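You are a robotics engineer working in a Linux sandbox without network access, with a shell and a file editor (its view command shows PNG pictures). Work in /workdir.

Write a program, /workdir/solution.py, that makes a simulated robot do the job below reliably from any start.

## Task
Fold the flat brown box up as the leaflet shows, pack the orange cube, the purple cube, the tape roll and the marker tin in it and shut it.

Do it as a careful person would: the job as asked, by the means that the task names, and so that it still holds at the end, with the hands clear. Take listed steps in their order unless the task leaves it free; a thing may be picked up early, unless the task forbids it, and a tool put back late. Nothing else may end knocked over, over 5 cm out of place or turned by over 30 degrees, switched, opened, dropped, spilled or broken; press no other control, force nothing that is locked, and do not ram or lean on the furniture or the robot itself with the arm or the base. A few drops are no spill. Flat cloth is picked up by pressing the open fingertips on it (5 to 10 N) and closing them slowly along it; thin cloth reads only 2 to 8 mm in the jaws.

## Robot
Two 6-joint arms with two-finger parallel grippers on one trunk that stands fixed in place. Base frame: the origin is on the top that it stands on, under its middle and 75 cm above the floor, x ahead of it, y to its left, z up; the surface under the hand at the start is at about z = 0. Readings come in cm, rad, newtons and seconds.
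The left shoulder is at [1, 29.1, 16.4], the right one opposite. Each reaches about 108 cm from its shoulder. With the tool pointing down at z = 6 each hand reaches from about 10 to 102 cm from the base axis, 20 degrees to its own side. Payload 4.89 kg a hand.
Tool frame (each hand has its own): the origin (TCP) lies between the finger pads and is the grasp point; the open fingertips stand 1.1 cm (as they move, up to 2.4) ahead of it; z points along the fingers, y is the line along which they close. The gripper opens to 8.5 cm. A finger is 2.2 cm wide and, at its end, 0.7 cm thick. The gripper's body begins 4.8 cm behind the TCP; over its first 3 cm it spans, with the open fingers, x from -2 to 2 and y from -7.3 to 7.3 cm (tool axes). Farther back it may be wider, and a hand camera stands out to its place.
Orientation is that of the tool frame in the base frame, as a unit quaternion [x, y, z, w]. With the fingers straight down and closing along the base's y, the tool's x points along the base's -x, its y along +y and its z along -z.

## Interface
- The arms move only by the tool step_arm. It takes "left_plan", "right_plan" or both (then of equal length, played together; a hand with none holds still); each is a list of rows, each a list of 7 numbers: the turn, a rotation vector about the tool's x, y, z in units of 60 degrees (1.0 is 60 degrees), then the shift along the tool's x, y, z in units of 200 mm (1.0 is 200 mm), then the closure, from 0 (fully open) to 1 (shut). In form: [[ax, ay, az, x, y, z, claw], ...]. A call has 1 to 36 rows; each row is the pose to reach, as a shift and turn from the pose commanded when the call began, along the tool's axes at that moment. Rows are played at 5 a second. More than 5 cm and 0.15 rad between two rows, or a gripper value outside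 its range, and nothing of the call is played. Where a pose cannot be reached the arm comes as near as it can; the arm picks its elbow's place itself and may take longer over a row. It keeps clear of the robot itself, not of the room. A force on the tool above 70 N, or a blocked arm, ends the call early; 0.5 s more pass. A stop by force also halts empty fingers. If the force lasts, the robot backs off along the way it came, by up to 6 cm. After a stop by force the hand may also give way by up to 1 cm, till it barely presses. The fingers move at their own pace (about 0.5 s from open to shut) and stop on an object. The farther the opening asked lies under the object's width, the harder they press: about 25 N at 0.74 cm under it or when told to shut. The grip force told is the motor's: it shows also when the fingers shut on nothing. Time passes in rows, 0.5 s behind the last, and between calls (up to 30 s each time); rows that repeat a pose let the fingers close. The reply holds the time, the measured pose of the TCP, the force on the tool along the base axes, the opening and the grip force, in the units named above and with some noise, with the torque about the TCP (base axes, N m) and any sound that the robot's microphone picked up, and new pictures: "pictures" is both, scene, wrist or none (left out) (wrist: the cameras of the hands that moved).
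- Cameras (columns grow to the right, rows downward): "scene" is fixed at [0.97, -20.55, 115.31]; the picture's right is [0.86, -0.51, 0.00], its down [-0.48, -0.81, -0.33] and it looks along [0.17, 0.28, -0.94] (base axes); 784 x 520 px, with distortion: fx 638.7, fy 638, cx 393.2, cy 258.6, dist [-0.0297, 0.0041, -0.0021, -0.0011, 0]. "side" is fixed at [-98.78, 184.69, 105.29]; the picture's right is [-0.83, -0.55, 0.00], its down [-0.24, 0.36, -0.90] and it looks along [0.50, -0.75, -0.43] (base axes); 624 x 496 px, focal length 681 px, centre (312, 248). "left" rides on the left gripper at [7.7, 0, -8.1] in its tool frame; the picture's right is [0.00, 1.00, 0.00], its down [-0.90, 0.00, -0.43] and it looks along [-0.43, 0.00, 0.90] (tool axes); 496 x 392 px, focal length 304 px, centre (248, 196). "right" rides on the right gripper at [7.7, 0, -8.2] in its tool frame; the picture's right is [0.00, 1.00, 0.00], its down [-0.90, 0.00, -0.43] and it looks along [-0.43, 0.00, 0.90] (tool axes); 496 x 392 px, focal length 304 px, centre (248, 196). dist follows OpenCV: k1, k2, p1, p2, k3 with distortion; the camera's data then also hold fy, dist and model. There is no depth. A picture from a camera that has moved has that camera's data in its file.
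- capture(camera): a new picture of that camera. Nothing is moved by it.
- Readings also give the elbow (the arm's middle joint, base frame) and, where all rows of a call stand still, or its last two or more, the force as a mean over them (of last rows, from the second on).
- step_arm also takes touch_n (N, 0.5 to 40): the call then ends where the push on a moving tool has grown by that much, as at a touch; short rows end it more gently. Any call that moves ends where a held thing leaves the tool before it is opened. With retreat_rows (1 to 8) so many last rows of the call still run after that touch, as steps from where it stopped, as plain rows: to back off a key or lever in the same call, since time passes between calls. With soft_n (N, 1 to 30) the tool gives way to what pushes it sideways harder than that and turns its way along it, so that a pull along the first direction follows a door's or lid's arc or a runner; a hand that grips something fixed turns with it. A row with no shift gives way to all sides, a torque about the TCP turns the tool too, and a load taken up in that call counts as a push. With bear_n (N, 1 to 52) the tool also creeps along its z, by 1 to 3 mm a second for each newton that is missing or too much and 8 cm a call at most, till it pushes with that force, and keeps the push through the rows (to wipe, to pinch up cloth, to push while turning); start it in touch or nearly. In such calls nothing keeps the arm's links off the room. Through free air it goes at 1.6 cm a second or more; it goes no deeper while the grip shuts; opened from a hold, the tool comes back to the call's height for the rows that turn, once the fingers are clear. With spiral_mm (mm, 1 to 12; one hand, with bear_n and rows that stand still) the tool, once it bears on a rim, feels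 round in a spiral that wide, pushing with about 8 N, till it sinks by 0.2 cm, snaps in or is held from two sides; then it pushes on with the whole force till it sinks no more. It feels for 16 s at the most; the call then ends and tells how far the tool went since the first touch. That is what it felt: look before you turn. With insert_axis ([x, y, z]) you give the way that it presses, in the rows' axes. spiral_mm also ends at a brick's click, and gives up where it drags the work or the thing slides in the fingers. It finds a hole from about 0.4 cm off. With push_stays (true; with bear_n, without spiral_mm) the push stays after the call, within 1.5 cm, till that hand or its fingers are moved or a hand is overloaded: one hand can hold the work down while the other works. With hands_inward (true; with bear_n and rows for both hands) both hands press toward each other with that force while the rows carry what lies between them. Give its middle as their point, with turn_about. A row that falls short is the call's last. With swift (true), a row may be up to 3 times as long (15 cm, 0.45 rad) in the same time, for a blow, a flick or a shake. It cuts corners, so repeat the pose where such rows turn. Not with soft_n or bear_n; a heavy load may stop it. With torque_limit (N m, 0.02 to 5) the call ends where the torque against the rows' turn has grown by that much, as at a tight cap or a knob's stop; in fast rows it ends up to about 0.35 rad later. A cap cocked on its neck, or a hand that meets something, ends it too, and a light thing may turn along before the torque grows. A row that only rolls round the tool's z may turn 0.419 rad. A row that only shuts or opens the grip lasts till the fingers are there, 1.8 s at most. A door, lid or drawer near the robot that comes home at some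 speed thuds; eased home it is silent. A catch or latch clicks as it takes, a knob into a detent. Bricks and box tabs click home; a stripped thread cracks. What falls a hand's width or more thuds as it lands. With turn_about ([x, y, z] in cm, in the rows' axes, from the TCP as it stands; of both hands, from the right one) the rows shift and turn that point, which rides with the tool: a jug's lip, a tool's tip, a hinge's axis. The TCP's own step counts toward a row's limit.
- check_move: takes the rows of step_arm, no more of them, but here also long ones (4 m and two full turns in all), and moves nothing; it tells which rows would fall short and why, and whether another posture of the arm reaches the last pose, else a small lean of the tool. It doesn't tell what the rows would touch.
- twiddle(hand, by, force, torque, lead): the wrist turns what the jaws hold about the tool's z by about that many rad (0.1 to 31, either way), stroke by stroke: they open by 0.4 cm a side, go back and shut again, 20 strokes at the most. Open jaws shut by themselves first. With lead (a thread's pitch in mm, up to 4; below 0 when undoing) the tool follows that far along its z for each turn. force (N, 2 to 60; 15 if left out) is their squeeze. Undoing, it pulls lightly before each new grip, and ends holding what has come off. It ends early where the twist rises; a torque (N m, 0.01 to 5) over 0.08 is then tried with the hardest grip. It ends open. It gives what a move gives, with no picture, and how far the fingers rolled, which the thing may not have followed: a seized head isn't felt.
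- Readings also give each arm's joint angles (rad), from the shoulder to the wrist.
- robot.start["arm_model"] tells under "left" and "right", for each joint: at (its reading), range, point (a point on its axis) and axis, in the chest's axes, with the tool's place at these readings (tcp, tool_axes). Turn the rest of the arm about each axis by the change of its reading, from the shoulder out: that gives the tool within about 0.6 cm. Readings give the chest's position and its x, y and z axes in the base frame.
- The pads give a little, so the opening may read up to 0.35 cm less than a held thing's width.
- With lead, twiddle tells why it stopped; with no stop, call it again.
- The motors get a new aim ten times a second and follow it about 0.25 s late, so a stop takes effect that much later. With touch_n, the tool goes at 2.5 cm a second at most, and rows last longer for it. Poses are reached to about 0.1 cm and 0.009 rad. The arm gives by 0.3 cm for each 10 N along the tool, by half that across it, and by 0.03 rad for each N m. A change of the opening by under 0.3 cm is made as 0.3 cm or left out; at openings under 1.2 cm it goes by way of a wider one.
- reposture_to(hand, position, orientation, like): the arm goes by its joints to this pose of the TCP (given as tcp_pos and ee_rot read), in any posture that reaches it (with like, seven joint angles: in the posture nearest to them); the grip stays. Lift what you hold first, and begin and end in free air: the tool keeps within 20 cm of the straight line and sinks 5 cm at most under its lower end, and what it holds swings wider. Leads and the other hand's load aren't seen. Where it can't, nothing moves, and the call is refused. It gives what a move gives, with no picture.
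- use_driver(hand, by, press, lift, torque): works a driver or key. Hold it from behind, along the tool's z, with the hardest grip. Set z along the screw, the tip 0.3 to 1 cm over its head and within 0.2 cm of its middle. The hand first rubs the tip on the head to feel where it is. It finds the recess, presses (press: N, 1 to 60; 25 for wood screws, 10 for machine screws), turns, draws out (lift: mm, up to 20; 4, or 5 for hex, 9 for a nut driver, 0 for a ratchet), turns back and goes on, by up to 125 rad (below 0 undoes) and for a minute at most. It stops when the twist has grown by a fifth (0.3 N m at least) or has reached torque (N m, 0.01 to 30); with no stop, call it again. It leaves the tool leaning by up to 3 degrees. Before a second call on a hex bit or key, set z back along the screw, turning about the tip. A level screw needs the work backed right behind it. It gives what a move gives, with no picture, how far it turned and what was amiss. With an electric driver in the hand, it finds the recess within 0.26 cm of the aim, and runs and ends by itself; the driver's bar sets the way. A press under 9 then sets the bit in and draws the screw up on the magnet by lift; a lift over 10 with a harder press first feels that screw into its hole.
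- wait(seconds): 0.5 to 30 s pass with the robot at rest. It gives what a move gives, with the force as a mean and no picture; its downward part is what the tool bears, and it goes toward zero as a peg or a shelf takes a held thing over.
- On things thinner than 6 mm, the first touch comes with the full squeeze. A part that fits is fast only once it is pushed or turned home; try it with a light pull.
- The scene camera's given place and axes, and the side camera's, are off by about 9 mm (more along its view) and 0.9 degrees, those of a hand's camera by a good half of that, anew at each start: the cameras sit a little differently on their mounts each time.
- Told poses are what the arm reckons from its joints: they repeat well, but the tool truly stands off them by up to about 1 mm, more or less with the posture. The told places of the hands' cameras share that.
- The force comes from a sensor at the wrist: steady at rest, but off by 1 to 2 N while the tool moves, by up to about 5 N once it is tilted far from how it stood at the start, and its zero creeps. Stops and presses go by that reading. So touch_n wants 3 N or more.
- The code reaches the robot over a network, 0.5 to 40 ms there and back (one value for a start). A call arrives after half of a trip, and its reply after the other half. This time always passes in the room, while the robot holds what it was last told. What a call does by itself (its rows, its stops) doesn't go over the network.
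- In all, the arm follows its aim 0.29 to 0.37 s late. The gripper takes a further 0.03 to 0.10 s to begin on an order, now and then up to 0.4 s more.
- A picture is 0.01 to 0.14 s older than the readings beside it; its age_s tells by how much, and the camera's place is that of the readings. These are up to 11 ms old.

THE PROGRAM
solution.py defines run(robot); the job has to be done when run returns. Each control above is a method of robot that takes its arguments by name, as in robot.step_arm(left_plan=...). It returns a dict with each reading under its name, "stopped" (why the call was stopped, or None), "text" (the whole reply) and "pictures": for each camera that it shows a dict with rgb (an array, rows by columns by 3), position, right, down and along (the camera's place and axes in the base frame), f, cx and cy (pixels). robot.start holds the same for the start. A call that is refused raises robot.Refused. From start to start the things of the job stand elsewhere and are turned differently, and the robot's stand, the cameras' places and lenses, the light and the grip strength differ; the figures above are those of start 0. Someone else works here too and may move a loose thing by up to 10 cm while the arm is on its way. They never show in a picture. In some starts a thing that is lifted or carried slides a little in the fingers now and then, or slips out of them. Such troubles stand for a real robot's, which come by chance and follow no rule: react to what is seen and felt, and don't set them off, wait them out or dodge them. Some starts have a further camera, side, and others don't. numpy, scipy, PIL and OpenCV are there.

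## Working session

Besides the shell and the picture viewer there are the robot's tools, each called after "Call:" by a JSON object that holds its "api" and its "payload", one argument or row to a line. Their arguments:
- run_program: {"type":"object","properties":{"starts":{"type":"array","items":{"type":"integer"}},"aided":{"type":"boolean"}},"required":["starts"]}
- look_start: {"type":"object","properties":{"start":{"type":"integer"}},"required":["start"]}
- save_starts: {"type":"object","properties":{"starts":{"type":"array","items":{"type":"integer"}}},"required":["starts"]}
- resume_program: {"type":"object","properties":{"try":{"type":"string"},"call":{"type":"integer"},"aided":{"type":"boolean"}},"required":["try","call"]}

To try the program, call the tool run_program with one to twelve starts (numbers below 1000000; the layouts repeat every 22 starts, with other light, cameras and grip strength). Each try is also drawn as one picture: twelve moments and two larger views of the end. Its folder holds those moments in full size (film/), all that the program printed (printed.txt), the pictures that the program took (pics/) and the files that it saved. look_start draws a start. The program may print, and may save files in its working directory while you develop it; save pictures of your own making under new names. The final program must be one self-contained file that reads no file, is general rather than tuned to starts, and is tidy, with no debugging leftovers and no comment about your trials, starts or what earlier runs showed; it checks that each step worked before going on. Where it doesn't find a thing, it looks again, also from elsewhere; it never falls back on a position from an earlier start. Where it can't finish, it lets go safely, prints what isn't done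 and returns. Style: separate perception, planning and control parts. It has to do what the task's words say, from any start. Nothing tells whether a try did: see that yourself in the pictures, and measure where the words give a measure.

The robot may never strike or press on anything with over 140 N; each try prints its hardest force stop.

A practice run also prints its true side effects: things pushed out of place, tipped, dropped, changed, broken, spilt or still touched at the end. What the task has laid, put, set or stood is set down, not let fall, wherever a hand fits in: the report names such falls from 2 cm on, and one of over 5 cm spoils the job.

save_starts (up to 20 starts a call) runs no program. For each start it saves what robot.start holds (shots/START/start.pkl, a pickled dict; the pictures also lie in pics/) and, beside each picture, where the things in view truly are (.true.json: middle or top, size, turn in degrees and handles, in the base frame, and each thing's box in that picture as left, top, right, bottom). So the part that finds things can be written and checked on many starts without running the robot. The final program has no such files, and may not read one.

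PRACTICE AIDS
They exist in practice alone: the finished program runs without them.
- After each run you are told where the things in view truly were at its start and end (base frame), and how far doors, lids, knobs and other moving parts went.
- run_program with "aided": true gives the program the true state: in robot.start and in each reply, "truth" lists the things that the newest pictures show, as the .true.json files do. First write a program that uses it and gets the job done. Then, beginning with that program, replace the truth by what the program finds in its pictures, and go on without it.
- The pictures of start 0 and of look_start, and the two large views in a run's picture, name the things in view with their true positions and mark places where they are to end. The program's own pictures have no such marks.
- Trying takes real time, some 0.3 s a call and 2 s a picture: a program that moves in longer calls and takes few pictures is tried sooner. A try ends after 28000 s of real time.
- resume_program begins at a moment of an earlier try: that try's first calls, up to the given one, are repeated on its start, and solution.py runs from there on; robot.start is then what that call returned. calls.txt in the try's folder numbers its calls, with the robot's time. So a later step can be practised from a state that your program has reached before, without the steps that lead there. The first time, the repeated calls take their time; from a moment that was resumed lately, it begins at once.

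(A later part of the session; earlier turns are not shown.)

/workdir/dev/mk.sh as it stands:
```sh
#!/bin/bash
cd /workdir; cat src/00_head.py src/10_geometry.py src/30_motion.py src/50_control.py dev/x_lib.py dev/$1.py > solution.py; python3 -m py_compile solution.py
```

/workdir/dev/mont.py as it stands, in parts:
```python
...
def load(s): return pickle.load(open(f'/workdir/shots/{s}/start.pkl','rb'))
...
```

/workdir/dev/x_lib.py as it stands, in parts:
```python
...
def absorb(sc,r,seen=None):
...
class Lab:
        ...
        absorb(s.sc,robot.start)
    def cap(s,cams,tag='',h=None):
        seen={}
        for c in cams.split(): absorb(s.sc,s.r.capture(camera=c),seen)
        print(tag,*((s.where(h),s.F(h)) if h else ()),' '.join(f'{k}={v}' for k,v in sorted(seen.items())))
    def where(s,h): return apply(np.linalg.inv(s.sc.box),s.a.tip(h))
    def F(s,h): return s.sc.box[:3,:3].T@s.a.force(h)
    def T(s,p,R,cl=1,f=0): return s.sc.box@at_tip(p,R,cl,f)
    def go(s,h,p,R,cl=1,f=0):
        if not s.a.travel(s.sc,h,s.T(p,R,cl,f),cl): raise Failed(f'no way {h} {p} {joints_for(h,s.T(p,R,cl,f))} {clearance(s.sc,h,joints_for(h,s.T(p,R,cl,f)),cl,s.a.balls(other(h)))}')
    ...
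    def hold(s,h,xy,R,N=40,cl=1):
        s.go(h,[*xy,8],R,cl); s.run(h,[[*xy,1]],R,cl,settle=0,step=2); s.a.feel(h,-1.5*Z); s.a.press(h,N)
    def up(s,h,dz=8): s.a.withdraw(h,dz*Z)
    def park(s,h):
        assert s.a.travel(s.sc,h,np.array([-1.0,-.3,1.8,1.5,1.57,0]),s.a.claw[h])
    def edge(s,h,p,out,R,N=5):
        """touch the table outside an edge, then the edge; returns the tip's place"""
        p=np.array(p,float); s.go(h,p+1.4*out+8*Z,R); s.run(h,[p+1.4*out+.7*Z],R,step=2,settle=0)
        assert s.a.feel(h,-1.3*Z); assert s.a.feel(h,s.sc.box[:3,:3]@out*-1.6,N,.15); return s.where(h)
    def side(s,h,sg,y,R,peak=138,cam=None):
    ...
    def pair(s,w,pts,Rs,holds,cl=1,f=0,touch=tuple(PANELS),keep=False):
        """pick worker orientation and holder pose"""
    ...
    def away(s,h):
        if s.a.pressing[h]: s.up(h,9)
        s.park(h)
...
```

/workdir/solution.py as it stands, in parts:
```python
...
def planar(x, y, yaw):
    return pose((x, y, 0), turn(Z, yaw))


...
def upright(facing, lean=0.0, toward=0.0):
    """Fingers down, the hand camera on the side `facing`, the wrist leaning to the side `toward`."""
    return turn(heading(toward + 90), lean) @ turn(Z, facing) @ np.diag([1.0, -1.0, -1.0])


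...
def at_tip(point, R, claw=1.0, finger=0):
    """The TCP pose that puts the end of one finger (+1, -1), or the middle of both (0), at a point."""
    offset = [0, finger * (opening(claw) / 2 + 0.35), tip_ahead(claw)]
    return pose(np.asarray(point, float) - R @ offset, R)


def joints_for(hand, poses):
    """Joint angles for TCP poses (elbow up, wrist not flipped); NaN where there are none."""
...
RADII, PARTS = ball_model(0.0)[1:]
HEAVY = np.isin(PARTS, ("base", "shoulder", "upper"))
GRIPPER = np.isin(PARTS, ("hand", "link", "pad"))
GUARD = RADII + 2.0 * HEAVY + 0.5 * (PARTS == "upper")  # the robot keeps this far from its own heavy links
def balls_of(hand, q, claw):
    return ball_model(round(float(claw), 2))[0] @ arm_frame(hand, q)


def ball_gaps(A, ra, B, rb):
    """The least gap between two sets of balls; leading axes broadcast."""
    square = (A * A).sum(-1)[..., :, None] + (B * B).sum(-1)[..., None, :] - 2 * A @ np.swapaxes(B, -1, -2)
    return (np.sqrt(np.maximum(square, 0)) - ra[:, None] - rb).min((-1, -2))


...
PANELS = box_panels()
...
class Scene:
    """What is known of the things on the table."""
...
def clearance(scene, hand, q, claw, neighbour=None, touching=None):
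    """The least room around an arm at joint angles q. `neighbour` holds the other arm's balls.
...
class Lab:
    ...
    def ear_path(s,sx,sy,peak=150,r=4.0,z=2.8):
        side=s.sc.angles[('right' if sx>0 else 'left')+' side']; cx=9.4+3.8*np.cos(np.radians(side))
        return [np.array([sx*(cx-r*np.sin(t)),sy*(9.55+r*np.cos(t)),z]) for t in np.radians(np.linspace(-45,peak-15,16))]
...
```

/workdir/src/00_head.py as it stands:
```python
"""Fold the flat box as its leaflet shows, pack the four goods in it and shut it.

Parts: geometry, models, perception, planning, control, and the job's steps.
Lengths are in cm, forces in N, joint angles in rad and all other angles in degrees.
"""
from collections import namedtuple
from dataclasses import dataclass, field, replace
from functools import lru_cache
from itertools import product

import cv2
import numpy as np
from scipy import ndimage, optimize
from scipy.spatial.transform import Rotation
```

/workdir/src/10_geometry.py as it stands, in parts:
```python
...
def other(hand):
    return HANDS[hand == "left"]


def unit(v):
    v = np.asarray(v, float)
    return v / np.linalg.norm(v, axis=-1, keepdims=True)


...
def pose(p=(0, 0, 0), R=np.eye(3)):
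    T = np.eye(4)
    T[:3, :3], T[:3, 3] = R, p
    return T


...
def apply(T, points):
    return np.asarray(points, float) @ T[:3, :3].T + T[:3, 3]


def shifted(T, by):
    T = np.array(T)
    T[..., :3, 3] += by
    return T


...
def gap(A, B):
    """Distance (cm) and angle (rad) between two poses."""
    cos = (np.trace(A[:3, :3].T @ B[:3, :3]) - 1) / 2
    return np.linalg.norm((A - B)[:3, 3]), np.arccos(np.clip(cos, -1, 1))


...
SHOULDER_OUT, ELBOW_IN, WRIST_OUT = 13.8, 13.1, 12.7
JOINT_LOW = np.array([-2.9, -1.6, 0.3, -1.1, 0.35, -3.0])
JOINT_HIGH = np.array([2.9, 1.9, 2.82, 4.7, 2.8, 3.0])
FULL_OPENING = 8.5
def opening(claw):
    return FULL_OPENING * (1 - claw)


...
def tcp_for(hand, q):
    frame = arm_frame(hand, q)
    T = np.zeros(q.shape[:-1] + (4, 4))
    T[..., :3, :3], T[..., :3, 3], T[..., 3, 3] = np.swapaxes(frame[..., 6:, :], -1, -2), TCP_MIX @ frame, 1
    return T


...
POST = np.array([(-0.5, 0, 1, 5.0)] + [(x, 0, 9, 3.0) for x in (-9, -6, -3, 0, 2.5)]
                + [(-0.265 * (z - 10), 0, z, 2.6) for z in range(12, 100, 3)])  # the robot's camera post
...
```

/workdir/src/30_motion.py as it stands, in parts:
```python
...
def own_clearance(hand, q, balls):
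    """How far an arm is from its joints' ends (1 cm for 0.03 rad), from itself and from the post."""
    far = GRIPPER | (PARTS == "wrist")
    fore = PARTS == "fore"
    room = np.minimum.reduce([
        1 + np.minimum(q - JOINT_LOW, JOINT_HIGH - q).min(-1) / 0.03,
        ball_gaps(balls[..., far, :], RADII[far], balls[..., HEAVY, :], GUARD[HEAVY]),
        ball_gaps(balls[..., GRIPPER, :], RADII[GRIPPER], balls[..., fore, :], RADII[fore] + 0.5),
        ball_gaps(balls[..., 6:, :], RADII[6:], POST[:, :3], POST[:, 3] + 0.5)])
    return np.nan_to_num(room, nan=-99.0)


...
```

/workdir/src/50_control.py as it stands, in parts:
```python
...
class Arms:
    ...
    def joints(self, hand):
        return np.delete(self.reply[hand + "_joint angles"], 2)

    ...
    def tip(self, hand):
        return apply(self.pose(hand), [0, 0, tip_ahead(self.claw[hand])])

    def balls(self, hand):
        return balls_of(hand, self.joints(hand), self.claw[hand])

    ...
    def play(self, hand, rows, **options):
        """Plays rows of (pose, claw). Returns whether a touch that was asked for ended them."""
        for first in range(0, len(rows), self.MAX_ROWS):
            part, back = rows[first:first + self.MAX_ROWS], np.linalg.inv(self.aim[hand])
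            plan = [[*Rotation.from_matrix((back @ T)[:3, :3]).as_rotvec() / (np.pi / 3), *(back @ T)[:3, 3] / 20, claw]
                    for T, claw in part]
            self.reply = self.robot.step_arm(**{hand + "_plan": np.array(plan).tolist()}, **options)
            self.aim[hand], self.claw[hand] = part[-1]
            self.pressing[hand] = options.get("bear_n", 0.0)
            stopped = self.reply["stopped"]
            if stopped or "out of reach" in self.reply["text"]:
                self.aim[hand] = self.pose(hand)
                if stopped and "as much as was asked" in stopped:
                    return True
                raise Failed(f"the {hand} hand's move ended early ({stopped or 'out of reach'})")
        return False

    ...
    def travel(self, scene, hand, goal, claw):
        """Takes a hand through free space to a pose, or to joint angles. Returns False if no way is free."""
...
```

```bash
cd /workdir; tail -3 runs/014_start11/calls.txt; ls runs/014_start11/pics | tr '\n' ' '; cat > /tmp/a.py <<'EOF'
exec(open('/workdir/solution.py').read())
sc=Scene(planar(22.4,-5.9,17),{'right side':63.9,'left side':70.3})
class S: pass
s=S(); s.sc=sc
P=Lab.ear_path(s,-1,-1)
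for p in P[::3]:
    q=joints_for('right',sc.box@at_tip(p,upright(0)))
    b=balls_of('right',q,1); far=GRIPPER|(PARTS=='wrist')
    print(p,q,clearance(sc,'right',q,1,None,tuple(PANELS)),ball_gaps(b[far],RADII[far],b[HEAVY],GUARD[HEAVY]))
EOF
python3 /tmp/a.py
```

```text
74 171.0 s step_arm
75 172.6 s step_arm
76 174.0 s step_arm
066_left.json 066_left.png 081_right.json 081_right.png 082_left.json 082_left.png 085_right.json 085_right.png 086_left.json 086_left.png 088_right.json 088_right.png 089_left.json 089_left.png [-13.51 -12.38   2.8 ] [ 0.56 -0.69  2.79  2.1   1.57 -2.88] 0.737063804987816 0.737063804987816
[-11.31 -13.5    2.8 ] [ 0.47 -0.65  2.78  2.13  1.57 -2.97] 1.0835743027232514 1.0835743027232514
[ -8.86 -13.11   2.8 ] [ 0.47 -0.52  2.75  2.23  1.57 -2.97] 2.0053750826090577 2.5163554772318086
[ -7.12 -11.37   2.8 ] [ 0.53 -0.39  2.7   2.31  1.57 -2.91] 4.12064585606846 4.380511048112815
[-6.73 -8.92  2.8 ] [ 0.63 -0.3   2.65  2.35  1.57 -2.81] 5.926975853316213 5.926975853316213
[-7.85 -6.72  2.8 ] [ 0.72 -0.27  2.63  2.37  1.57 -2.72] 6.615445360187875 6.615445360187875
```

```bash
cd /workdir; cat > dev/x3.py <<'EOF'
def run(robot):
    L=Lab(robot,{'right side':63.9,'left side':70.3},(49.2,-23,-90),(22.4,-5.9,17)); a=L.a
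    P=L.ear_path(-1,-1); R=upright(0)
    def chk(Ts):
        back=np.linalg.inv(a.aim['right'])
        plan=[[*Rotation.from_matrix((back @ T)[:3, :3]).as_rotvec() / (np.pi / 3), *(back @ T)[:3, 3] / 20, 1.0] for T in Ts]
        return robot.check_move(right_plan=np.array(plan).tolist())
    print(a.joints('right'),L.where('right'))
    r=chk([L.T(P[0]+k*Z,R) for k in (5,4,3,2,1,0)]); print(r.keys(), r['text'][:900])
EOF
dev/mk.sh x3
```

```text
(no output)
```

Call:
{"api": "resume_program", "payload": {
  "try": "014_start11",
  "call": 75
}}

```text
start 11: the program ran to its end; ended at 173 s after 1 calls; force stops 0; side effects: parcel is still touched; picture: runs/015_start11/film.png
truly, at the start (base frame, cm): flat brown box middle [9.6, -22.1, 0.2], turned 10.0 degrees; orange cube middle [13.2, -61.8, 2.1], turned -40.0 degrees; flat brown box inside top [9.6, -22.0, 0.3], turned 10.0 degrees; purple cube middle [19.5, -68.7, 2.1], turned -52.0 degrees; tape roll middle [5.4, -68.9, 1.4], turned -47.0 degrees; marker tin middle [11.8, -75.8, 1.9], turned -47.0 degrees; flat box leaflet middle [49.2, -23.0, 13.3], turned -90.0 degrees; small white box middle [48.1, 10.1, 3.4], turned -90.0 degrees; mailer box lid middle [74.0, -39.7, 7.5], turned to -0.0 degrees (shut 0.0, open 125.0); violet test lamp middle [43.6, -83.6, 4.2], turned 142.0 degrees; flat brown box right back ear middle [19.1, -7.8, 0.2], turned to 0.0 degrees (shut 90.0, open 0.0); large mailer box middle [77.2, -39.8, 4.1], turned -91.0 degrees; flat brown box right side middle [21.3, -20.0, 0.2], turned to 0.0 degrees (shut 90.0, open 0.0); test lamp switch middle [41.7, -86.1, 3.0], turned to 7.0 degrees (shut -7.0, open 7.0); flat brown box right lid wing middle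 [15.9, 4.1, 0.2], turned to 0.0 degrees (shut 90.0, open 0.0); flat brown box right front ear middle [23.5, -32.3, 0.2], turned to -0.0 degrees (shut 90.0, open 0.0)
truly, at the end (base frame, cm): flat brown box middle [22.4, -5.9, 0.2], turned 17.0 degrees; orange cube middle [13.2, -61.8, 2.1], turned -40.0 degrees; flat brown box inside top [22.4, -5.8, 0.3], turned 17.0 degrees; purple cube middle [19.5, -68.7, 2.1], turned -52.0 degrees; tape roll middle [5.4, -68.9, 1.4], turned -47.0 degrees; marker tin middle [11.8, -75.8, 1.9], turned -47.0 degrees; flat brown box right side middle [32.5, -2.9, 2.4], turned to 63.9 degrees (shut 90.0, open 0.0); flat brown box left front ear middle [16.1, -20.9, 2.5], turned to -1.2 degrees (shut 90.0, open 0.0); flat brown box back wall middle [18.8, 6.0, 0.2], turned to 0.1 degrees (shut 90.0, open 0.0); flat brown box right back ear middle [29.0, 8.9, 2.4], turned to -1.1 degrees (shut 90.0, open 0.0); flat brown box right front ear middle [32.8, -13.2, 3.7], turned to 83.8 degrees (shut 90.0, open 0.0); flat brown box left side middle [12.6, -8.9, 2.5], turned to 70.2 degrees (shut 90.0, open 0.0); flat brown box front wall middle [26.0, -17.8, 0.2], turned to 0.0 degrees (shut 90.0, open 0.0); flat brown box left back ear middle [9.0, 3.0, 2.5], turned to -1.3 degrees (shut 90.0, open 0.0); flat brown box wall top middle [26.8, -20.6, 0.2], turned to -0.0 degrees (shut 90.0, open 0.0); flat brown box inner wall middle [27.6, -23.2, 0.2], turned to -0.0 degrees (shut 90.0, open 0.0)
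truly, parts that move: mailer box lid turns from 0 (shut) to 125 (open) degrees: -0 at the start, -0 to -0 on the way, -0 at the end; flat brown box right back ear turns from 90 (shut) to 0 (open) degrees: 0 at the start, -1.1 to 0 on the way, -1.1 at the end; flat brown box right side turns from 90 (shut) to 0 (open) degrees: 0 at the start, 0 to 88.8 on the way, 63.9 at the end; test lamp switch turns from -7 (shut) to 7 (open) degrees: 7 at the start, 7 to 7 on the way, 7 at the end; flat brown box right lid wing turns from 90 (shut) to 0 (open) degrees: 0 at the start, 0 to 0 on the way, 0 at the end; flat brown box right front ear turns from 90 (shut) to 0 (open) degrees: -0 at the start, -1.1 to 157.6 on the way, 83.8 at the end; flat brown box left side turns from 90 (shut) to 0 (open) degrees: 70.3 at the start, 70.2 to 70.3 on the way, 70.2 at the end; flat brown box back wall turns from 90 (shut) to 0 (open) degrees: 0.4 at the start, 0.1 to 0.4 on the way, 0.1 at the end
[ 0.57 -0.82  2.65  1.83  1.57 -2.87] [-13.64 -12.39   8.83]
dict_keys(['stopped', 'text', 'right hand would fall short', 'pictures']) right hand would fall short: row 6 (row 6: the arm would meet the robot's body; short by 1.1 cm and 0.0 rad; no clear posture reaches the last pose from here; it does with the tool turned by [0.07, -0.244, 0.0] rad about the base axes)
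```

```bash
cd /workdir; cat > dev/x3.py <<'EOF'
import pickle,re
def run(robot):
    L=Lab(robot,{'right side':63.9,'left side':70.3},(49.2,-23,-90),(22.4,-5.9,17)); a=L.a
    rng=np.random.default_rng(1); out=[]
    def chk(h,Ts,cl):
        back=np.linalg.inv(a.aim[h])
        plan=[[*Rotation.from_matrix((back @ T)[:3, :3]).as_rotvec() / (np.pi / 3), *(back @ T)[:3, 3] / 20, cl] for T in Ts]
        try: return robot.check_move(**{h+'_plan':np.array(plan).tolist()})['text']
        except robot.Refused as e: return 'REF '+str(e)
    def room(h,T,cl):
        q=joints_for(h,T); b=balls_of(h,q,cl)
        return np.minimum(own_clearance(h,q,b),np.nan_to_num(ball_gaps(b,GUARD,a.balls(other(h)),GUARD),nan=-99))
    def batch(h,n,lo,hi):
        k=0
        while k<n:
            R=upright(rng.uniform(0,360),rng.uniform(0,35),rng.uniform(0,360)); cl=rng.choice([1,1,0])
            p=rng.uniform(lo,hi); A=at_tip(p,R,cl)
            if not -3<room(h,A,cl)<-1.5: continue
            d=unit(rng.normal(size=3)); Ts=np.array([shifted(A,d*t) for t in np.linspace(9,0,25)])
            r=room(h,Ts,cl)
            if r[0]<4 or Ts[:,2,3].min()<2.5: continue
            q0=joints_for(h,Ts[0]); line=np.linspace(a.joints(h),q0,11)[1:]
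            pre=tcp_for(h,line)
            if room(h,pre,cl).min()<2.5: continue
            Ts=np.concatenate([pre,Ts]); out.append((h,Ts,cl,a.joints(other(h)),chk(h,Ts,float(cl)))); k+=1
    L.up('left',10); L.park('left')
    assert a.travel(L.sc,'right',at_tip([22,-15,20],upright(180)),1)
    batch('right',250,[-5,-70,0],[35,10,15])
    for R in (upright(0),upright(90,20,60),upright(200,20,0)):
        assert a.travel(L.sc,'left',at_tip([22,4,8],R),1)
        batch('right',50,[8,-20,4],[35,10,15])
    pickle.dump(out,open('guard.pkl','wb'))
EOF
dev/mk.sh x3
```

```text
(no output)
```

Call:
{"api": "resume_program", "payload": {
  "try": "014_start11",
  "call": 75
}}

```text
start 11: the program ran to its end; ended at 244 s after 407 calls; force stops 0; side effects: none; picture: runs/016_start11/film.png
truly, at the start (base frame, cm): flat brown box middle [9.6, -22.1, 0.2], turned 10.0 degrees; orange cube middle [13.2, -61.8, 2.1], turned -40.0 degrees; flat brown box inside top [9.6, -22.0, 0.3], turned 10.0 degrees; purple cube middle [19.5, -68.7, 2.1], turned -52.0 degrees; tape roll middle [5.4, -68.9, 1.4], turned -47.0 degrees; marker tin middle [11.8, -75.8, 1.9], turned -47.0 degrees; flat box leaflet middle [49.2, -23.0, 13.3], turned -90.0 degrees; small white box middle [48.1, 10.1, 3.4], turned -90.0 degrees; mailer box lid middle [74.0, -39.7, 7.5], turned to -0.0 degrees (shut 0.0, open 125.0); violet test lamp middle [43.6, -83.6, 4.2], turned 142.0 degrees; flat brown box right back ear middle [19.1, -7.8, 0.2], turned to 0.0 degrees (shut 90.0, open 0.0); large mailer box middle [77.2, -39.8, 4.1], turned -91.0 degrees; flat brown box right side middle [21.3, -20.0, 0.2], turned to 0.0 degrees (shut 90.0, open 0.0); test lamp switch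 middle [41.7, -86.1, 3.0], turned to 7.0 degrees (shut -7.0, open 7.0); flat brown box right lid wing middle [15.9, 4.1, 0.2], turned to 0.0 degrees (shut 90.0, open 0.0); flat brown box right front ear middle [23.5, -32.3, 0.2], turned to -0.0 degrees (shut 90.0, open 0.0)
truly, at the end (base frame, cm): flat brown box middle [22.4, -5.9, 0.2], turned 17.0 degrees; orange cube middle [13.2, -61.8, 2.1], turned -40.0 degrees; flat brown box inside top [22.4, -5.8, 0.3], turned 17.0 degrees; purple cube middle [19.5, -68.7, 2.1], turned -52.0 degrees; tape roll middle [5.4, -68.9, 1.4], turned -47.0 degrees; marker tin middle [11.8, -75.8, 1.9], turned -47.0 degrees; flat brown box back wall middle [18.8, 6.0, 0.2], turned to 0.1 degrees (shut 90.0, open 0.0); flat brown box right back ear middle [29.0, 8.9, 2.4], turned to -1.1 degrees (shut 90.0, open 0.0); flat brown box right side middle [32.5, -2.9, 2.4], turned to 63.9 degrees (shut 90.0, open 0.0); flat brown box left back ear middle [9.0, 3.0, 2.5], turned to -1.3 degrees (shut 90.0, open 0.0); flat brown box left side middle [12.6, -8.9, 2.5], turned to 70.2 degrees (shut 90.0, open 0.0); flat brown box lid middle [15.4, 17.4, 0.2], turned to -0.1 degrees (shut 90.0, open 0.0); flat brown box right lid wing middle [25.8, 20.8, 0.2], turned to 0.0 degrees (shut 90.0, open 0.0); flat brown box right front ear middle [32.8, -13.2, 3.7], turned to 83.8 degrees (shut 90.0, open 0.0); flat brown box left front ear middle [16.1, -20.9, 2.5], turned to -1.2 degrees (shut 90.0, open 0.0); flat brown box front wall middle [26.0, -17.8, 0.2], turned to 0.0 degrees (shut 90.0, open 0.0)
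truly, parts that move: mailer box lid turns from 0 (shut) to 125 (open) degrees: -0 at the start, -0 to -0 on the way, -0 at the end; flat brown box right back ear turns from 90 (shut) to 0 (open) degrees: 0 at the start, -1.1 to 0 on the way, -1.1 at the end; flat brown box right side turns from 90 (shut) to 0 (open) degrees: 0 at the start, 0 to 63.9 on the way, 63.9 at the end; test lamp switch turns from -7 (shut) to 7 (open) degrees: 7 at the start, 7 to 7 on the way, 7 at the end; flat brown box right lid wing turns from 90 (shut) to 0 (open) degrees: 0 at the start, 0 to 0 on the way, 0 at the end; flat brown box right front ear turns from 90 (shut) to 0 (open) degrees: -0 at the start, -0 to 83.8 on the way, 83.8 at the end; flat brown box left front ear turns from 90 (shut) to 0 (open) degrees: -1.2 at the start, -1.2 to -1.2 on the way, -1.2 at the end; flat brown box back wall turns from 90 (shut) to 0 (open) degrees: 0.1 at the start, 0.1 to 0.1 on the way, 0.1 at the end
```

```bash
cd /workdir; cat > dev/guard.py <<'EOF'
import pickle,re,collections
for f in ('00_head','10_geometry','30_motion'): exec(open(f'/workdir/src/{f}.py').read())
np.set_printoptions(precision=2,suppress=True,linewidth=200)
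D=pickle.load(open('/workdir/runs/016_start11/guard.pkl','rb'))
why=collections.Counter(); rows=[]
def nearest(h,q,cl,qo):
    b=balls_of(h,q,cl); far=np.flatnonzero(GRIPPER|(PARTS=='wrist')); hv=np.flatnonzero(HEAVY); res=[]
    def m(tag,A,ia,ra,B,ib,rb):
        d=np.linalg.norm(A[ia][:,None]-B[ib][None],axis=-1)-ra[ia][:,None]-rb[ib][None]; i,j=np.unravel_index(d.argmin(),d.shape); res.append((round(d.min(),1),tag,ia[i],ib[j]))
    m('self',b,far,RADII,b,hv,GUARD); m('post',b,np.arange(6,len(b)),RADII,POST[:,:3],np.arange(len(POST)),POST[:,3]+.5)
    al=np.arange(len(b)); m('other',b,al,GUARD,balls_of(other(h),qo,1),al,GUARD); m('fore',b,np.flatnonzero(GRIPPER),RADII,b,np.flatnonzero(PARTS=='fore'),RADII+.5)
    res.append((round(1+np.minimum(q-JOINT_LOW,JOINT_HIGH-q).min()/.03,1),'joint',int(np.minimum(q-JOINT_LOW,JOINT_HIGH-q).argmin()),0))
    return min(res)
for h,Ts,cl,qo,t in D:
    m=re.search(r'\(row (\d+): ([^;]*);',t)
    if not m: why['ok' if 'REF' not in t else t[:60]]+=1; continue
    k=int(m[1])-1; why[m[2]]+=1; q=joints_for(h,Ts[k]); rows.append((*nearest(h,q,cl,qo),k,m[2][-25:],q,Ts[k][:3,3]))
print(why)
for r in sorted(rows,key=lambda r:-r[0])[:45]: print(*r)
print(list(enumerate(PARTS))[:3], [(p,np.flatnonzero(PARTS==p).tolist()) for p in dict.fromkeys(PARTS)])
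EOF
python3 dev/guard.py
```

```text
Counter({"the arm would meet the robot's body": 193, 'ok': 93, 'joint 6 at its end (1 is at the shoulder)': 78, 'the arm would meet the other arm': 36})
13.9 fore 35 24 8 nd (1 is at the shoulder) [ 0.58 -0.36  2.33  2.08  1.29 -2.55] [23.22 -6.64 19.02]
11.0 self 29 7 8 nd (1 is at the shoulder) [ 0.79  0.16  2.5   3.05  1.5  -2.48] [26.09 -0.65  5.15]
10.7 self 29 7 7 nd (1 is at the shoulder) [-0.92 -0.5   2.51  2.04  1.56  2.41] [ 32.43 -54.25  13.01]
10.6 post 51 5 8 nd (1 is at the shoulder) [ 0.83 -0.12  2.41  2.26  1.56 -2.55] [18.99 -7.78  8.57]
10.4 self 29 7 8 nd (1 is at the shoulder) [-0.85 -0.54  2.52  1.91  1.54  2.56] [ 31.34 -49.37  12.38]
10.1 self 48 4 8 nd (1 is at the shoulder) [-2.31 -0.41  2.44  1.79  1.57  0.99] [  1.01 -67.32  12.1 ]
10.0 fore 35 24 8 nd (1 is at the shoulder) [-0.73 -0.14  2.47  2.37  2.1   2.6 ] [ 31.51 -63.5   11.06]
9.9 self 29 7 6 nd (1 is at the shoulder) [-1.22 -0.52  2.54  2.01  1.6   2.09] [ 26.09 -60.46  12.29]
9.5 self 48 5 6 nd (1 is at the shoulder) [-1.59 -0.6   2.53  1.99  1.33  1.77] [ 24.61 -66.26  14.49]
9.5 self 29 7 6 nd (1 is at the shoulder) [-1.68 -0.37  2.54  2.11  1.44  1.7 ] [ 19.81 -68.92   9.07]
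9.4 post 48 5 8 nd (1 is at the shoulder) [ 0.98 -0.09  2.18  1.62  1.73 -2.33] [ 13.58 -13.36  13.48]
9.2 post 40 8 7 nd (1 is at the shoulder) [ 1.07 -0.13  2.26  2.14  1.73 -2.2 ] [15.57 -4.04 14.04]
9.2 self 51 5 6 nd (1 is at the shoulder) [-1.61 -0.41  2.47  1.87  1.46  2.05] [ 21.24 -65.47  11.45]
8.9 post 32 13 7 nd (1 is at the shoulder) [ 1.15 -0.32  2.54  2.51  1.96 -2.09] [16.07 -9.41 14.62]
8.8 post 47 5 7 nd (1 is at the shoulder) [ 1.14  0.05  2.04  2.16  1.46 -2.08] [11.57  8.07 16.2 ]
8.6 self 48 3 6 nd (1 is at the shoulder) [-1.76 -0.58  2.37  1.54  1.91  1.69] [  7.62 -61.68  18.88]
8.4 self 48 4 8 nd (1 is at the shoulder) [-1.29 -0.5   2.55  2.01  1.66  1.85] [ 23.32 -61.51  11.13]
8.1 self 51 5 9 uld meet the robot's body [-1.4  -0.77  2.4   1.4   1.09  1.88] [ 32.67 -52.16  21.55]
8.1 self 53 3 8 nd (1 is at the shoulder) [-2.11 -0.35  2.35  1.6   1.78  1.16] [  2.6  -64.32  14.08]
8.1 joint 5 0 9 nd (1 is at the shoulder) [-0.52 -0.15  2.58  2.4   2.05  2.79] [ 31.75 -54.21   6.91]
7.7 self 48 4 6 nd (1 is at the shoulder) [-1.57 -0.94  2.55  1.94  1.59  1.59] [ 18.93 -64.16  20.09]
7.6 self 48 4 8 nd (1 is at the shoulder) [-1.97 -0.36  2.37  1.5   1.72  1.54] [  8.19 -62.07  13.68]
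7.5 self 29 7 8 nd (1 is at the shoulder) [-2.14 -0.36  2.61  2.17  1.99  1.18] [ -3.94 -63.89   8.83]
7.4 self 38 5 9 uld meet the robot's body [-2.53 -0.11  2.55  1.98  1.69  0.71] [ -3.28 -61.42   2.74]
7.2 self 29 7 9 nd (1 is at the shoulder) [-0.96 -0.48  2.62  2.43  2.1   2.41] [ 23.72 -65.21  15.99]
7.1 self 51 5 5 nd (1 is at the shoulder) [-1.34 -0.55  2.51  1.87  1.55  1.84] [ 24.6  -60.1   13.02]
6.7 other 48 42 9 nd (1 is at the shoulder) [ 0.52 -0.29  2.42  2.17  1.59 -2.66] [ 27.35 -14.9   12.57]
6.6 self 29 7 9 nd (1 is at the shoulder) [-1.62 -0.37  2.63  2.42  2.06  1.69] [  6.74 -69.96  11.3 ]
6.5 post 48 8 9 nd (1 is at the shoulder) [ 1.81 -0.27  2.58  2.43  2.04 -1.58] [ -3.62 -13.38  10.59]
6.4 post 48 8 7 nd (1 is at the shoulder) [ 1.16 -0.51  2.52  2.01  1.65 -2.18] [  5.49 -14.55  12.87]
6.3 self 29 7 9 nd (1 is at the shoulder) [ 0.69 -0.72  2.65  2.17  1.64 -2.58] [ 17.33 -17.51  13.65]
6.3 self 42 2 8 nd (1 is at the shoulder) [ 1.14 -0.91  2.45  1.57  1.8  -2.33] [  5.56 -23.87  20.33]
6.2 self 29 7 8 uld meet the robot's body [-0.8  -0.23  2.65  2.08  1.2   2.29] [ 34.5  -39.6    3.82]
6.2 self 48 5 8 nd (1 is at the shoulder) [-1.5  -0.64  2.6   1.95  1.58  1.77] [ 20.58 -61.7   11.46]
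6.1 other 50 48 8 nd (1 is at the shoulder) [ 0.78 -0.26  2.47  2.24  1.35 -2.52] [15.17 -6.85 10.69]
6.1 other 48 38 7 nd (1 is at the shoulder) [ 1.14 -0.31  2.5   2.3   1.95 -2.14] [ 15.22 -11.68  13.02]
6.0 self 29 6 8 nd (1 is at the shoulder) [-1.87 -0.34  2.65  2.35  1.66  1.43] [  9.23 -69.72   6.23]
6.0 other 48 42 9 nd (1 is at the shoulder) [ 0.88 -0.3   2.42  2.35  2.09 -2.37] [ 27.62 -13.88  18.61]
5.9 joint 5 0 9 nd (1 is at the shoulder) [-0.48 -0.64  2.59  2.19  1.71  2.85] [ 34.16 -45.34  15.26]
5.9 other 48 40 8 nd (1 is at the shoulder) [ 0.72 -0.03  2.33  2.28  1.69 -2.52] [27.26 -9.32  8.49]
5.8 self 29 6 8 nd (1 is at the shoulder) [-0.62 -0.41  2.66  2.43  1.67  2.67] [ 34.93 -49.38   8.93]
5.6 joint 5 0 9 nd (1 is at the shoulder) [ 0.28 -0.22  2.62  2.49  1.21 -2.86] [ 27.91 -12.76   7.22]
5.5 other 48 35 9 nd (1 is at the shoulder) [ 0.6  -0.    1.86  1.48  1.39 -2.68] [27.45 -5.77 22.19]
5.3 joint 5 0 9 nd (1 is at the shoulder) [-0.6  -0.52  2.62  1.96  1.47  2.87] [ 30.7  -39.8    8.13]
5.2 other 38 40 8 nd (1 is at the shoulder) [ 0.89 -0.32  2.47  2.38  1.3  -2.53] [12.52 -2.5  15.29]
[(0, np.str_('base')), (1, np.str_('base')), (2, np.str_('base'))] [(np.str_('base'), [0, 1, 2]), (np.str_('shoulder'), [3, 4, 5]), (np.str_('upper'), [6, 7, 8, 9, 10, 11, 12, 13]), (np.str_('elbow'), [14, 15, 16]), (np.str_('fore'), [17, 18, 19, 20, 21, 22, 23, 24]), (np.str_('wrist'), [25, 26, 27, 28, 29, 30, 31, 32, 33, 34]), (np.str_('hand'), [35, 36, 37, 38, 39, 40, 41, 42, 43, 44, 48, 49, 50]), (np.str_('link'), [45, 51]), (np.str_('pad'), [46, 47, 52, 53])]
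```

```bash
cd /workdir; sed -i 's/for r in sorted(rows,key=lambda r:-r\[0\])\[:45\]: print(\*r)/rows=[r for r in rows if r[4]>=11]; print(len(rows))\nfor r in sorted(rows,key=lambda r:-r[0])[:32]: print(*r)/; /^print(list(enumerate/d' dev/guard.py; python3 dev/guard.py
```

```text
Counter({"the arm would meet the robot's body": 193, 'ok': 93, 'joint 6 at its end (1 is at the shoulder)': 78, 'the arm would meet the other arm': 36})
250
1.5 self 25 2 24 uld meet the robot's body [-0.62 -1.22  2.77  2.1   1.43 -0.99] [ 32.42 -40.19  16.83]
1.4 self 25 2 24 uld meet the robot's body [ 0.78 -0.8   2.77  1.93  1.7   2.22] [  9.   -24.47   6.22]
1.4 self 25 2 21 uld meet the robot's body [-1.78 -0.77  2.77  2.31  1.6  -2.03] [ 13.49 -67.03  10.46]
1.4 self 25 2 20 uld meet the robot's body [-0.02 -0.84  2.77  2.16  1.11  2.45] [ 26.14 -18.27  12.04]
1.4 self 25 2 24 uld meet the robot's body [-0.01 -0.99  2.77  2.02  1.03 -2.62] [ 23.68 -16.36  13.73]
1.3 self 25 2 27 uld meet the robot's body [-0.58 -0.74  2.78  2.16  1.19  0.43] [ 34.25 -33.83   9.15]
1.3 self 25 2 23 uld meet the robot's body [ 0.65 -0.92  2.77  2.23  1.22  1.87] [  9.77 -11.68  13.69]
1.3 self 25 2 22 uld meet the robot's body [ 1.12 -0.62  2.78  2.13  1.48  1.61] [ -0.45 -19.51   4.98]
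1.3 self 25 2 22 uld meet the robot's body [ 0.66 -0.82  2.77  2.28  1.56  1.38] [ 15.4  -17.28  11.03]
1.3 post 14 15 27 uld meet the robot's body [-1.28 -0.96  2.77  2.2   1.65  0.4 ] [ 23.12 -59.43  12.91]
1.3 self 25 2 23 uld meet the robot's body [ 0.07 -0.87  2.77  2.39  1.68 -1.76] [ 29.94 -29.53  14.42]
1.3 self 25 2 22 uld meet the robot's body [ 0.4  -0.77  2.77  2.28  1.95  1.22] [ 24.35 -29.61  11.53]
1.3 self 25 2 20 uld meet the robot's body [-1.16 -0.69  2.78  2.03  1.72 -1.69] [ 21.3  -52.53   5.37]
1.3 self 25 2 23 uld meet the robot's body [-1.7  -0.64  2.78  2.35  1.48 -0.56] [ 18.48 -66.34   7.89]
1.2 self 25 2 25 uld meet the robot's body [-0.65 -0.66  2.78  2.2   1.42 -2.76] [ 31.64 -40.25   6.45]
1.2 self 25 2 20 uld meet the robot's body [-1.04 -0.6   2.78  2.28  1.43  1.95] [ 30.77 -51.27   6.18]
1.2 self 25 2 22 uld meet the robot's body [-1.19 -0.83  2.78  2.09  1.76 -2.94] [ 20.93 -55.88   8.62]
1.2 self 25 2 21 uld meet the robot's body [-1.1  -0.73  2.78  2.1   1.58 -0.77] [ 25.77 -51.9    6.41]
1.2 self 25 2 23 uld meet the robot's body [ 1.13 -0.99  2.78  1.99  1.31  2.07] [ -4.53 -18.03  10.45]
1.2 self 25 2 24 uld meet the robot's body [ 0.2  -0.7   2.78  2.2   1.59  2.47] [ 22.74 -25.28   7.01]
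1.2 self 25 2 22 uld meet the robot's body [ 0.39 -0.68  2.78  2.07  1.41 -1.69] [ 14.68 -19.69   5.64]
1.2 self 29 6 21 uld meet the robot's body [-0.09 -0.39  2.78  2.75  1.63 -1.7 ] [ 35.29 -32.78   7.82]
1.2 self 25 2 23 uld meet the robot's body [ 0.75 -0.7   2.78  2.44  1.94  1.15] [ 20.65 -22.18  12.23]
1.2 self 25 2 24 uld meet the robot's body [-1.08 -0.48  2.78  2.55  1.54 -2.54] [ 30.22 -57.76   6.96]
1.2 self 25 2 26 uld meet the robot's body [-0.97 -0.69  2.78  2.07  1.55  0.78] [ 26.91 -47.63   5.4 ]
1.2 self 25 2 26 uld meet the robot's body [ 0.83 -0.89  2.78  2.29  1.64  2.56] [ 12.86 -17.24  12.71]
1.2 self 25 2 22 uld meet the robot's body [ 0.26 -0.68  2.78  2.23  1.05  2.57] [ 18.69 -12.42  10.15]
1.2 self 25 2 22 uld meet the robot's body [ 0.92 -0.67  2.78  2.59  1.84  2.56] [ 16.83 -16.48  13.6 ]
1.1 self 25 2 24 uld meet the robot's body [ 0.42 -0.77  2.78  2.34  1.93  1.95] [ 24.77 -28.13  12.11]
1.1 self 25 2 25 uld meet the robot's body [-0.21 -0.74  2.78  2.35  1.6  -0.49] [ 31.5  -34.46  10.2 ]
1.1 self 25 2 25 uld meet the robot's body [ 0.33 -0.94  2.78  2.2   1.86  0.7 ] [ 23.74 -29.01  12.87]
1.1 self 25 2 25 uld meet the robot's body [-1.7  -0.6   2.78  1.93  1.31 -2.4 ] [ 23.83 -56.49   3.79]
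```

```bash
cd /workdir; python3 - <<'EOF'
import re
p='src/10_geometry.py'; s=open(p).read()
s=s.replace("JOINT_LOW = np.array([-2.9, -1.6, 0.3, -1.1, 0.35, -3.0])","JOINT_LOW = np.array([-2.9, -1.6, 0.3, -1.1, 0.35, -3.03])").replace("[2.9, 1.9, 2.82, 4.7, 2.8, 3.0]","[2.9, 1.9, 2.76, 4.7, 2.8, 3.03]")
open(p,'w').write(s)
p='src/30_motion.py'; s=open(p).read()
s=s.replace("(1 cm for 0.03 rad)","(1 cm for 0.015 rad)").replace("1 + np.minimum(q - JOINT_LOW, JOINT_HIGH - q).min(-1) / 0.03","np.minimum(q - JOINT_LOW, JOINT_HIGH - q).min(-1) / 0.015")
open(p,'w').write(s)
p='src/50_control.py'; s=open(p).read()
s=s.replace("""        for first in range(0, len(rows), self.MAX_ROWS):
            part, back = rows[first:first + self.MAX_ROWS], np.linalg.inv(self.aim[hand])
""","""        while rows:
            turned = [gap(self.aim[hand], T)[1] > 2.8 for T, _ in rows[:self.MAX_ROWS]] + [True]
            part, rows, back = rows[:turned.index(True)], rows[turned.index(True):], np.linalg.inv(self.aim[hand])
""")
open(p,'w').write(s)
EOF
sed -i 's/round(1+np.minimum(q-JOINT_LOW,JOINT_HIGH-q).min()\/.03,1)/round(np.minimum(q-JOINT_LOW,JOINT_HIGH-q).min()\/.015,1)/; s/\[:32\]/[:12]/' dev/guard.py; python3 dev/guard.py
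```

```text
Counter({"the arm would meet the robot's body": 193, 'ok': 93, 'joint 6 at its end (1 is at the shoulder)': 78, 'the arm would meet the other arm': 36})
250
1.0 self 40 5 20 uld meet the robot's body [ 0.14 -1.    2.68  1.71  1.57 -2.89] [ 18.01 -26.75  11.17]
0.8 self 44 4 26 uld meet the robot's body [-0.39 -0.92  2.52  1.4   1.45 -2.53] [ 22.07 -30.88  15.65]
0.8 self 40 5 26 uld meet the robot's body [-0.63 -0.99  2.67  1.68  1.56 -2.67] [ 24.82 -38.64  11.05]
0.6 self 44 5 25 uld meet the robot's body [ 0.7  -1.14  2.48  1.36  1.54 -1.14] [  4.71 -24.73  19.22]
0.6 self 42 3 26 uld meet the robot's body [-0.53 -0.61  2.65  1.62  1.73 -2.59] [ 19.24 -38.64   7.46]
0.5 self 48 4 25 uld meet the robot's body [ 0.19 -1.02  2.64  1.69  1.7   2.01] [ 18.43 -29.01  13.49]
0.5 post 14 15 27 uld meet the robot's body [-1.23 -0.97  2.65  1.86  1.61 -0.64] [ 23.66 -54.86  13.99]
0.5 self 47 4 25 uld meet the robot's body [ 0.08 -0.69  2.46  1.32  1.68 -2.87] [ 15.03 -30.48  15.43]
0.4 self 45 4 27 uld meet the robot's body [ 0.88 -0.76  2.48  1.33  1.75 -0.63] [  5.06 -28.68  15.43]
0.4 self 44 4 27 uld meet the robot's body [-0.59 -0.9   2.5   1.39  1.5  -2.06] [ 23.29 -35.21  15.97]
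0.4 self 38 5 29 uld meet the robot's body [ 1.09 -0.78  2.52  1.38  1.54  0.32] [ -2.23 -27.01  13.66]
0.3 self 50 5 23 uld meet the robot's body [-0.25 -1.06  2.52  1.42  1.48  1.98] [ 20.51 -29.59  17.2 ]
```

```bash
cd /workdir; sed -i 's/balls\[..., HEAVY, :\], GUARD\[HEAVY\]),/balls[..., HEAVY, :], GUARD[HEAVY] + 0.8),/' src/30_motion.py
cat > dev/x2.py <<'EOF'
def run(robot):
    L=Lab(robot,{'right side':63.9,'left side':70.3,'right front ear':84},(49.2,-23,-90),(22.4,-5.9,17)); a=L.a; a.pressing['left']=20
    Rs=[upright(f,l,t) for l,t in [(0,0)]+[(10,t) for t in range(0,360,90)] for f in range(0,360,45)]
    for w,sy in (('right',-1),('left',1)):
        h=other(w)
        for sx in (1,-1):
            if (sx,sy)==(1,-1): continue
            P=L.ear_path(sx,sy,peak=145)
            R,room=L.pair(w,P[::3],Rs,None,keep=True)
            if not a.pressing[h] or room<1.5:
                R,xy,Rh=L.pair(w,P[::3],Rs,[(x,-sy*y) for x in (-4,0,4) for y in (3,)])
                if a.pressing[h]: L.up(h)
                L.away(w); L.hold(h,xy,Rh,20)
            L.go(w,P[0]+6*Z,R); L.run(w,P[:1],R,step=2,settle=0); L.run(w,P[:9],R); L.cap(w+' '+h,'mid',w)
            L.run(w,P[9:],R); L.cap(w+' '+h,'peak',w)
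            L.run(w,P[:8:-1]+[P[8]+7*Z],R,step=1.5); L.cap(w+' '+h,'free')
    L.away(h); L.cap('scene left')
EOF
dev/mk.sh x2
```

```text
(no output)
```

Call:
{"api": "resume_program", "payload": {
  "try": "014_start11",
  "call": 75,
  "aided": true
}}

```text
start 11: the program crashed; ended at 231 s after 29 calls; force stops 0; side effects: parcel is still touched; picture: runs/017_start11/film.png
truly, at the start (base frame, cm): flat brown box middle [9.6, -22.1, 0.2], turned 10.0 degrees; orange cube middle [13.2, -61.8, 2.1], turned -40.0 degrees; flat brown box inside top [9.6, -22.0, 0.3], turned 10.0 degrees; purple cube middle [19.5, -68.7, 2.1], turned -52.0 degrees; tape roll middle [5.4, -68.9, 1.4], turned -47.0 degrees; marker tin middle [11.8, -75.8, 1.9], turned -47.0 degrees; flat box leaflet middle [49.2, -23.0, 13.3], turned -90.0 degrees; small white box middle [48.1, 10.1, 3.4], turned -90.0 degrees; mailer box lid middle [74.0, -39.7, 7.5], turned to -0.0 degrees (shut 0.0, open 125.0); violet test lamp middle [43.6, -83.6, 4.2], turned 142.0 degrees; flat brown box right back ear middle [19.1, -7.8, 0.2], turned to 0.0 degrees (shut 90.0, open 0.0); large mailer box middle [77.2, -39.8, 4.1], turned -91.0 degrees; flat brown box right side middle [21.3, -20.0, 0.2], turned to 0.0 degrees (shut 90.0, open 0.0); test lamp switch middle [41.7, -86.1, 3.0], turned to 7.0 degrees (shut -7.0, open 7.0); flat brown box right lid wing middle [15.9, 4.1, 0.2], turned to 0.0 degrees (shut 90.0, open 0.0); flat brown box right front ear middle [23.5, -32.3, 0.2], turned to -0.0 degrees (shut 90.0, open 0.0)
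truly, at the end (base frame, cm): flat brown box middle [22.6, -5.8, 0.2], turned 17.0 degrees; orange cube middle [13.2, -61.8, 2.1], turned -40.0 degrees; flat brown box inside top [22.5, -5.6, 0.3], turned 17.0 degrees; purple cube middle [19.5, -68.7, 2.1], turned -52.0 degrees; tape roll middle [5.4, -68.9, 1.4], turned -47.0 degrees; marker tin middle [11.8, -75.8, 1.9], turned -47.0 degrees; flat brown box left side middle [12.5, -8.8, 2.4], turned to 64.2 degrees (shut 90.0, open 0.0); flat brown box left front ear middle [17.9, -17.7, 3.7], turned to 81.1 degrees (shut 90.0, open 0.0); flat brown box right back ear middle [27.4, 6.0, 3.6], turned to 82.6 degrees (shut 90.0, open 0.0); flat brown box front wall middle [26.1, -17.7, 0.2], turned to 0.0 degrees (shut 90.0, open 0.0); flat brown box wall top middle [27.0, -20.4, 0.2], turned to 0.1 degrees (shut 90.0, open 0.0); flat brown box right front ear middle [33.0, -13.0, 3.7], turned to 83.7 degrees (shut 90.0, open 0.0); flat brown box back wall middle [19.0, 6.1, 0.2], turned to 0.0 degrees (shut 90.0, open 0.0); flat brown box right side middle [32.6, -2.8, 2.4], turned to 64.2 degrees (shut 90.0, open 0.0); flat brown box inner wall middle [27.8, -23.1, 0.2], turned to -0.0 degrees (shut 90.0, open 0.0); flat brown box left back ear middle [8.9, 3.0, 2.4], turned to -1.2 degrees (shut 90.0, open 0.0)
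truly, parts that move: mailer box lid turns from 0 (shut) to 125 (open) degrees: -0 at the start, -0 to -0 on the way, -0 at the end; flat brown box right back ear turns from 90 (shut) to 0 (open) degrees: 0 at the start, -1.1 to 155.8 on the way, 82.6 at the end; flat brown box right side turns from 90 (shut) to 0 (open) degrees: 0 at the start, 0 to 88 on the way, 64.2 at the end; test lamp switch turns from -7 (shut) to 7 (open) degrees: 7 at the start, 7 to 7 on the way, 7 at the end; flat brown box right lid wing turns from 90 (shut) to 0 (open) degrees: 0 at the start, 0 to 0 on the way, 0 at the end; flat brown box right front ear turns from 90 (shut) to 0 (open) degrees: -0 at the start, -0 to 83.8 on the way, 83.7 at the end; flat brown box left front ear turns from 90 (shut) to 0 (open) degrees: -1.2 at the start, -1.2 to 153 on the way, 81.1 at the end; flat brown box back wall turns from 90 (shut) to 0 (open) degrees: 0.1 at the start, 0 to 0.1 on the way, 0 at the end
keep 16 2.9
mid [ -7.99 -12.38   2.79] [-8.19 -9.    2.2 ] BOX=(22.5, -5.9, 0.2, 17.0, 0) L back ear=-1.2 L front ear=61.0 L side=92.3 R back ear=-1.1 R front ear=83.8 R side=63.9
peak [-7.73 -7.02  2.84] [ 0.27 -0.5   0.5 ] BOX=(22.6, -5.8, 0.2, 17.0, 0) L back ear=-1.2 L front ear=153.0 L side=64.2 R back ear=-1.1 R front ear=83.8 R side=63.9
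free BOX=(22.6, -5.8, 0.2, 17.0, 0) L back ear=-1.2 L front ear=81.1 L side=64.2 R back ear=-1.1 R front ear=83.8 R side=63.9
keep 0 8.3
pair left R# 0 room 8.3 hold (-4, -3) (225, 0, 0) 4.1 gap 5.8
mid [ 8.05 12.25  2.8 ] [1.21 0.88 0.7 ] BOX=(22.6, -5.8, 0.2, 17.0, 0) L front ear=81.1 L side=64.2 R back ear=59.4 R front ear=83.7 R side=88.0
peak [7.9  7.01 2.8 ] [-0.45  0.24  0.3 ] BOX=(22.6, -5.8, 0.2, 17.0, 0) L back ear=-1.2 L front ear=81.1 L side=64.2 R back ear=155.8 R front ear=83.7 R side=64.2
free BOX=(22.6, -5.8, 0.2, 17.0, 0) L back ear=-1.2 L front ear=81.1 L side=64.2 R back ear=82.6 R front ear=83.7 R side=64.2
keep 8 -0.5
Traceback (most recent call last):
  File "solution.py", line 589, in run
    R,xy,Rh=L.pair(w,P[::3],Rs,[(x,-sy*y) for x in (-4,0,4) for y in (3,)])
            ~~~~~~^^^^^^^^^^^^^^^^^^^^^^^^^^^^^^^^^^^^^^^^^^^^^^^^^^^^^^^^^
  File "solution.py", line 570, in pair
    if len(best)==1: raise Failed(f'no pair {rw} {len(ok)}')
                     ^^^^^^^^^^^^^^^^^^^^^^^^^^^^^^^^^^^^^^^
<run_path>.Failed: no pair [ -1.34  -1.68  -3.78  -3.    -3.88  -1.68  -4.95  -3.    -0.38  -0.99  -2.84  -1.97  -3.62  -0.99  -2.84  -1.97  -1.36  -1.    -2.77  -3.37  -2.79  -1.    -4.65  -3.37  -3.22  -2.16  -3.75  -3.61
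  -3.49  -2.16 -99.    -3.61  -1.03  -2.39  -4.24  -2.16  -3.18  -2.39  -5.26  -2.16] 353
```

```bash
cd /workdir; tail -2 runs/017_start11/calls.txt; python3 - <<'EOF'
p='dev/x_lib.py'; s=open(p).read()
s=s.replace("""    def cap(s,cams,tag='',h=None):
        seen={}
        for c in cams.split(): absorb(s.sc,s.r.capture(camera=c),seen)
""","""    def cap(s,cams,tag='',h=None,only=None):
        seen={}
        for c in cams.split(): absorb(s.sc,s.r.capture(camera=c),seen)
        if only: seen={k:v for k,v in seen.items() if any(o in k for o in only.split(','))}
""")
s=s.replace("""    def edge(s,h,p,out,R,N=5):""","""    def edge(s,h,p,out,R,N=5,cl=1,f=0):""").replace("s.go(h,p+1.4*out+8*Z,R); s.run(h,[p+1.4*out+.7*Z],R,step=2,settle=0)","s.go(h,p+1.4*out+8*Z,R,cl,f); s.run(h,[p+1.4*out+.7*Z],R,cl,f,step=2,settle=0)")
s=s.replace("N,.15); return s.where(h)","N,.15); return s.where(h,f)")
s=s.replace("def where(s,h): return apply(np.linalg.inv(s.sc.box),s.a.tip(h))","def where(s,h,f=0): return apply(np.linalg.inv(s.sc.box),s.a.tip(h)+f*(opening(s.a.claw[h])/2+.35)*s.a.pose(h)[:3,1])")
open(p,'w').write(s)
EOF
cat > dev/x4.py <<'EOF'
def run(robot):
    L=Lab(robot,{'right side':64,'left side':64,'right front ear':84,'left front ear':81,'right back ear':82},(49.2,-23,-90),(22.6,-5.8,17)); a=L.a; a.pressing['right']=20
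    L.away('right'); cl=.5; w='right'
    R=upright(180); f=1
    _,xy,Rh=L.pair(w,[[0,-21,0],[0,-10,9],[0,-6,5],[0,-9,1]],[R],[(x,6) for x in (-2,0,2)],cl,f)
    L.hold('left',xy,Rh,40)
    e=L.edge(w,[0,-20.35,0],-Y,R,4,cl,f); print(e)
    arc=lambda t,r:np.array([0,e[1]+10.45-r*np.cos(np.radians(t)),e[2]-.05+r*np.sin(np.radians(t))])
    K='front,side,rim,inner'
    L.run(w,[arc(0,10.2)],R,cl,f); L.cap('right','push',w,K)
    L.run(w,[arc(t,10.15) for t in np.linspace(0,20,8)],R,cl,f); L.cap('right',20,w,K)
    L.run(w,[arc(t,10.1) for t in np.linspace(20,50,8)],R,cl,f); L.cap('right',50,w,K)
    L.run(w,[arc(t,r) for t,r in zip(np.linspace(50,75,8),np.linspace(10.1,9.3,8))],R,cl,f); L.cap('right',75,w,K)
    L.run(w,[[0,-10.4,8.8]],R,cl,f); L.cap('right',90,w,K)
    for al in (20,45,70,90):
        L.run(w,[[0,-9.8+3.5*np.sin(np.radians(al)),5.4+3.5*np.cos(np.radians(al))]],R,cl,f); L.cap('right left',('al',al),w,K)
EOF
dev/mk.sh x4
```

```text
103 230.5 s capture
104 230.6 s capture
```

```bash
cd /workdir; cut -d' ' -f1 runs/017_start11/calls.txt | tail -1
```

```text
104
```

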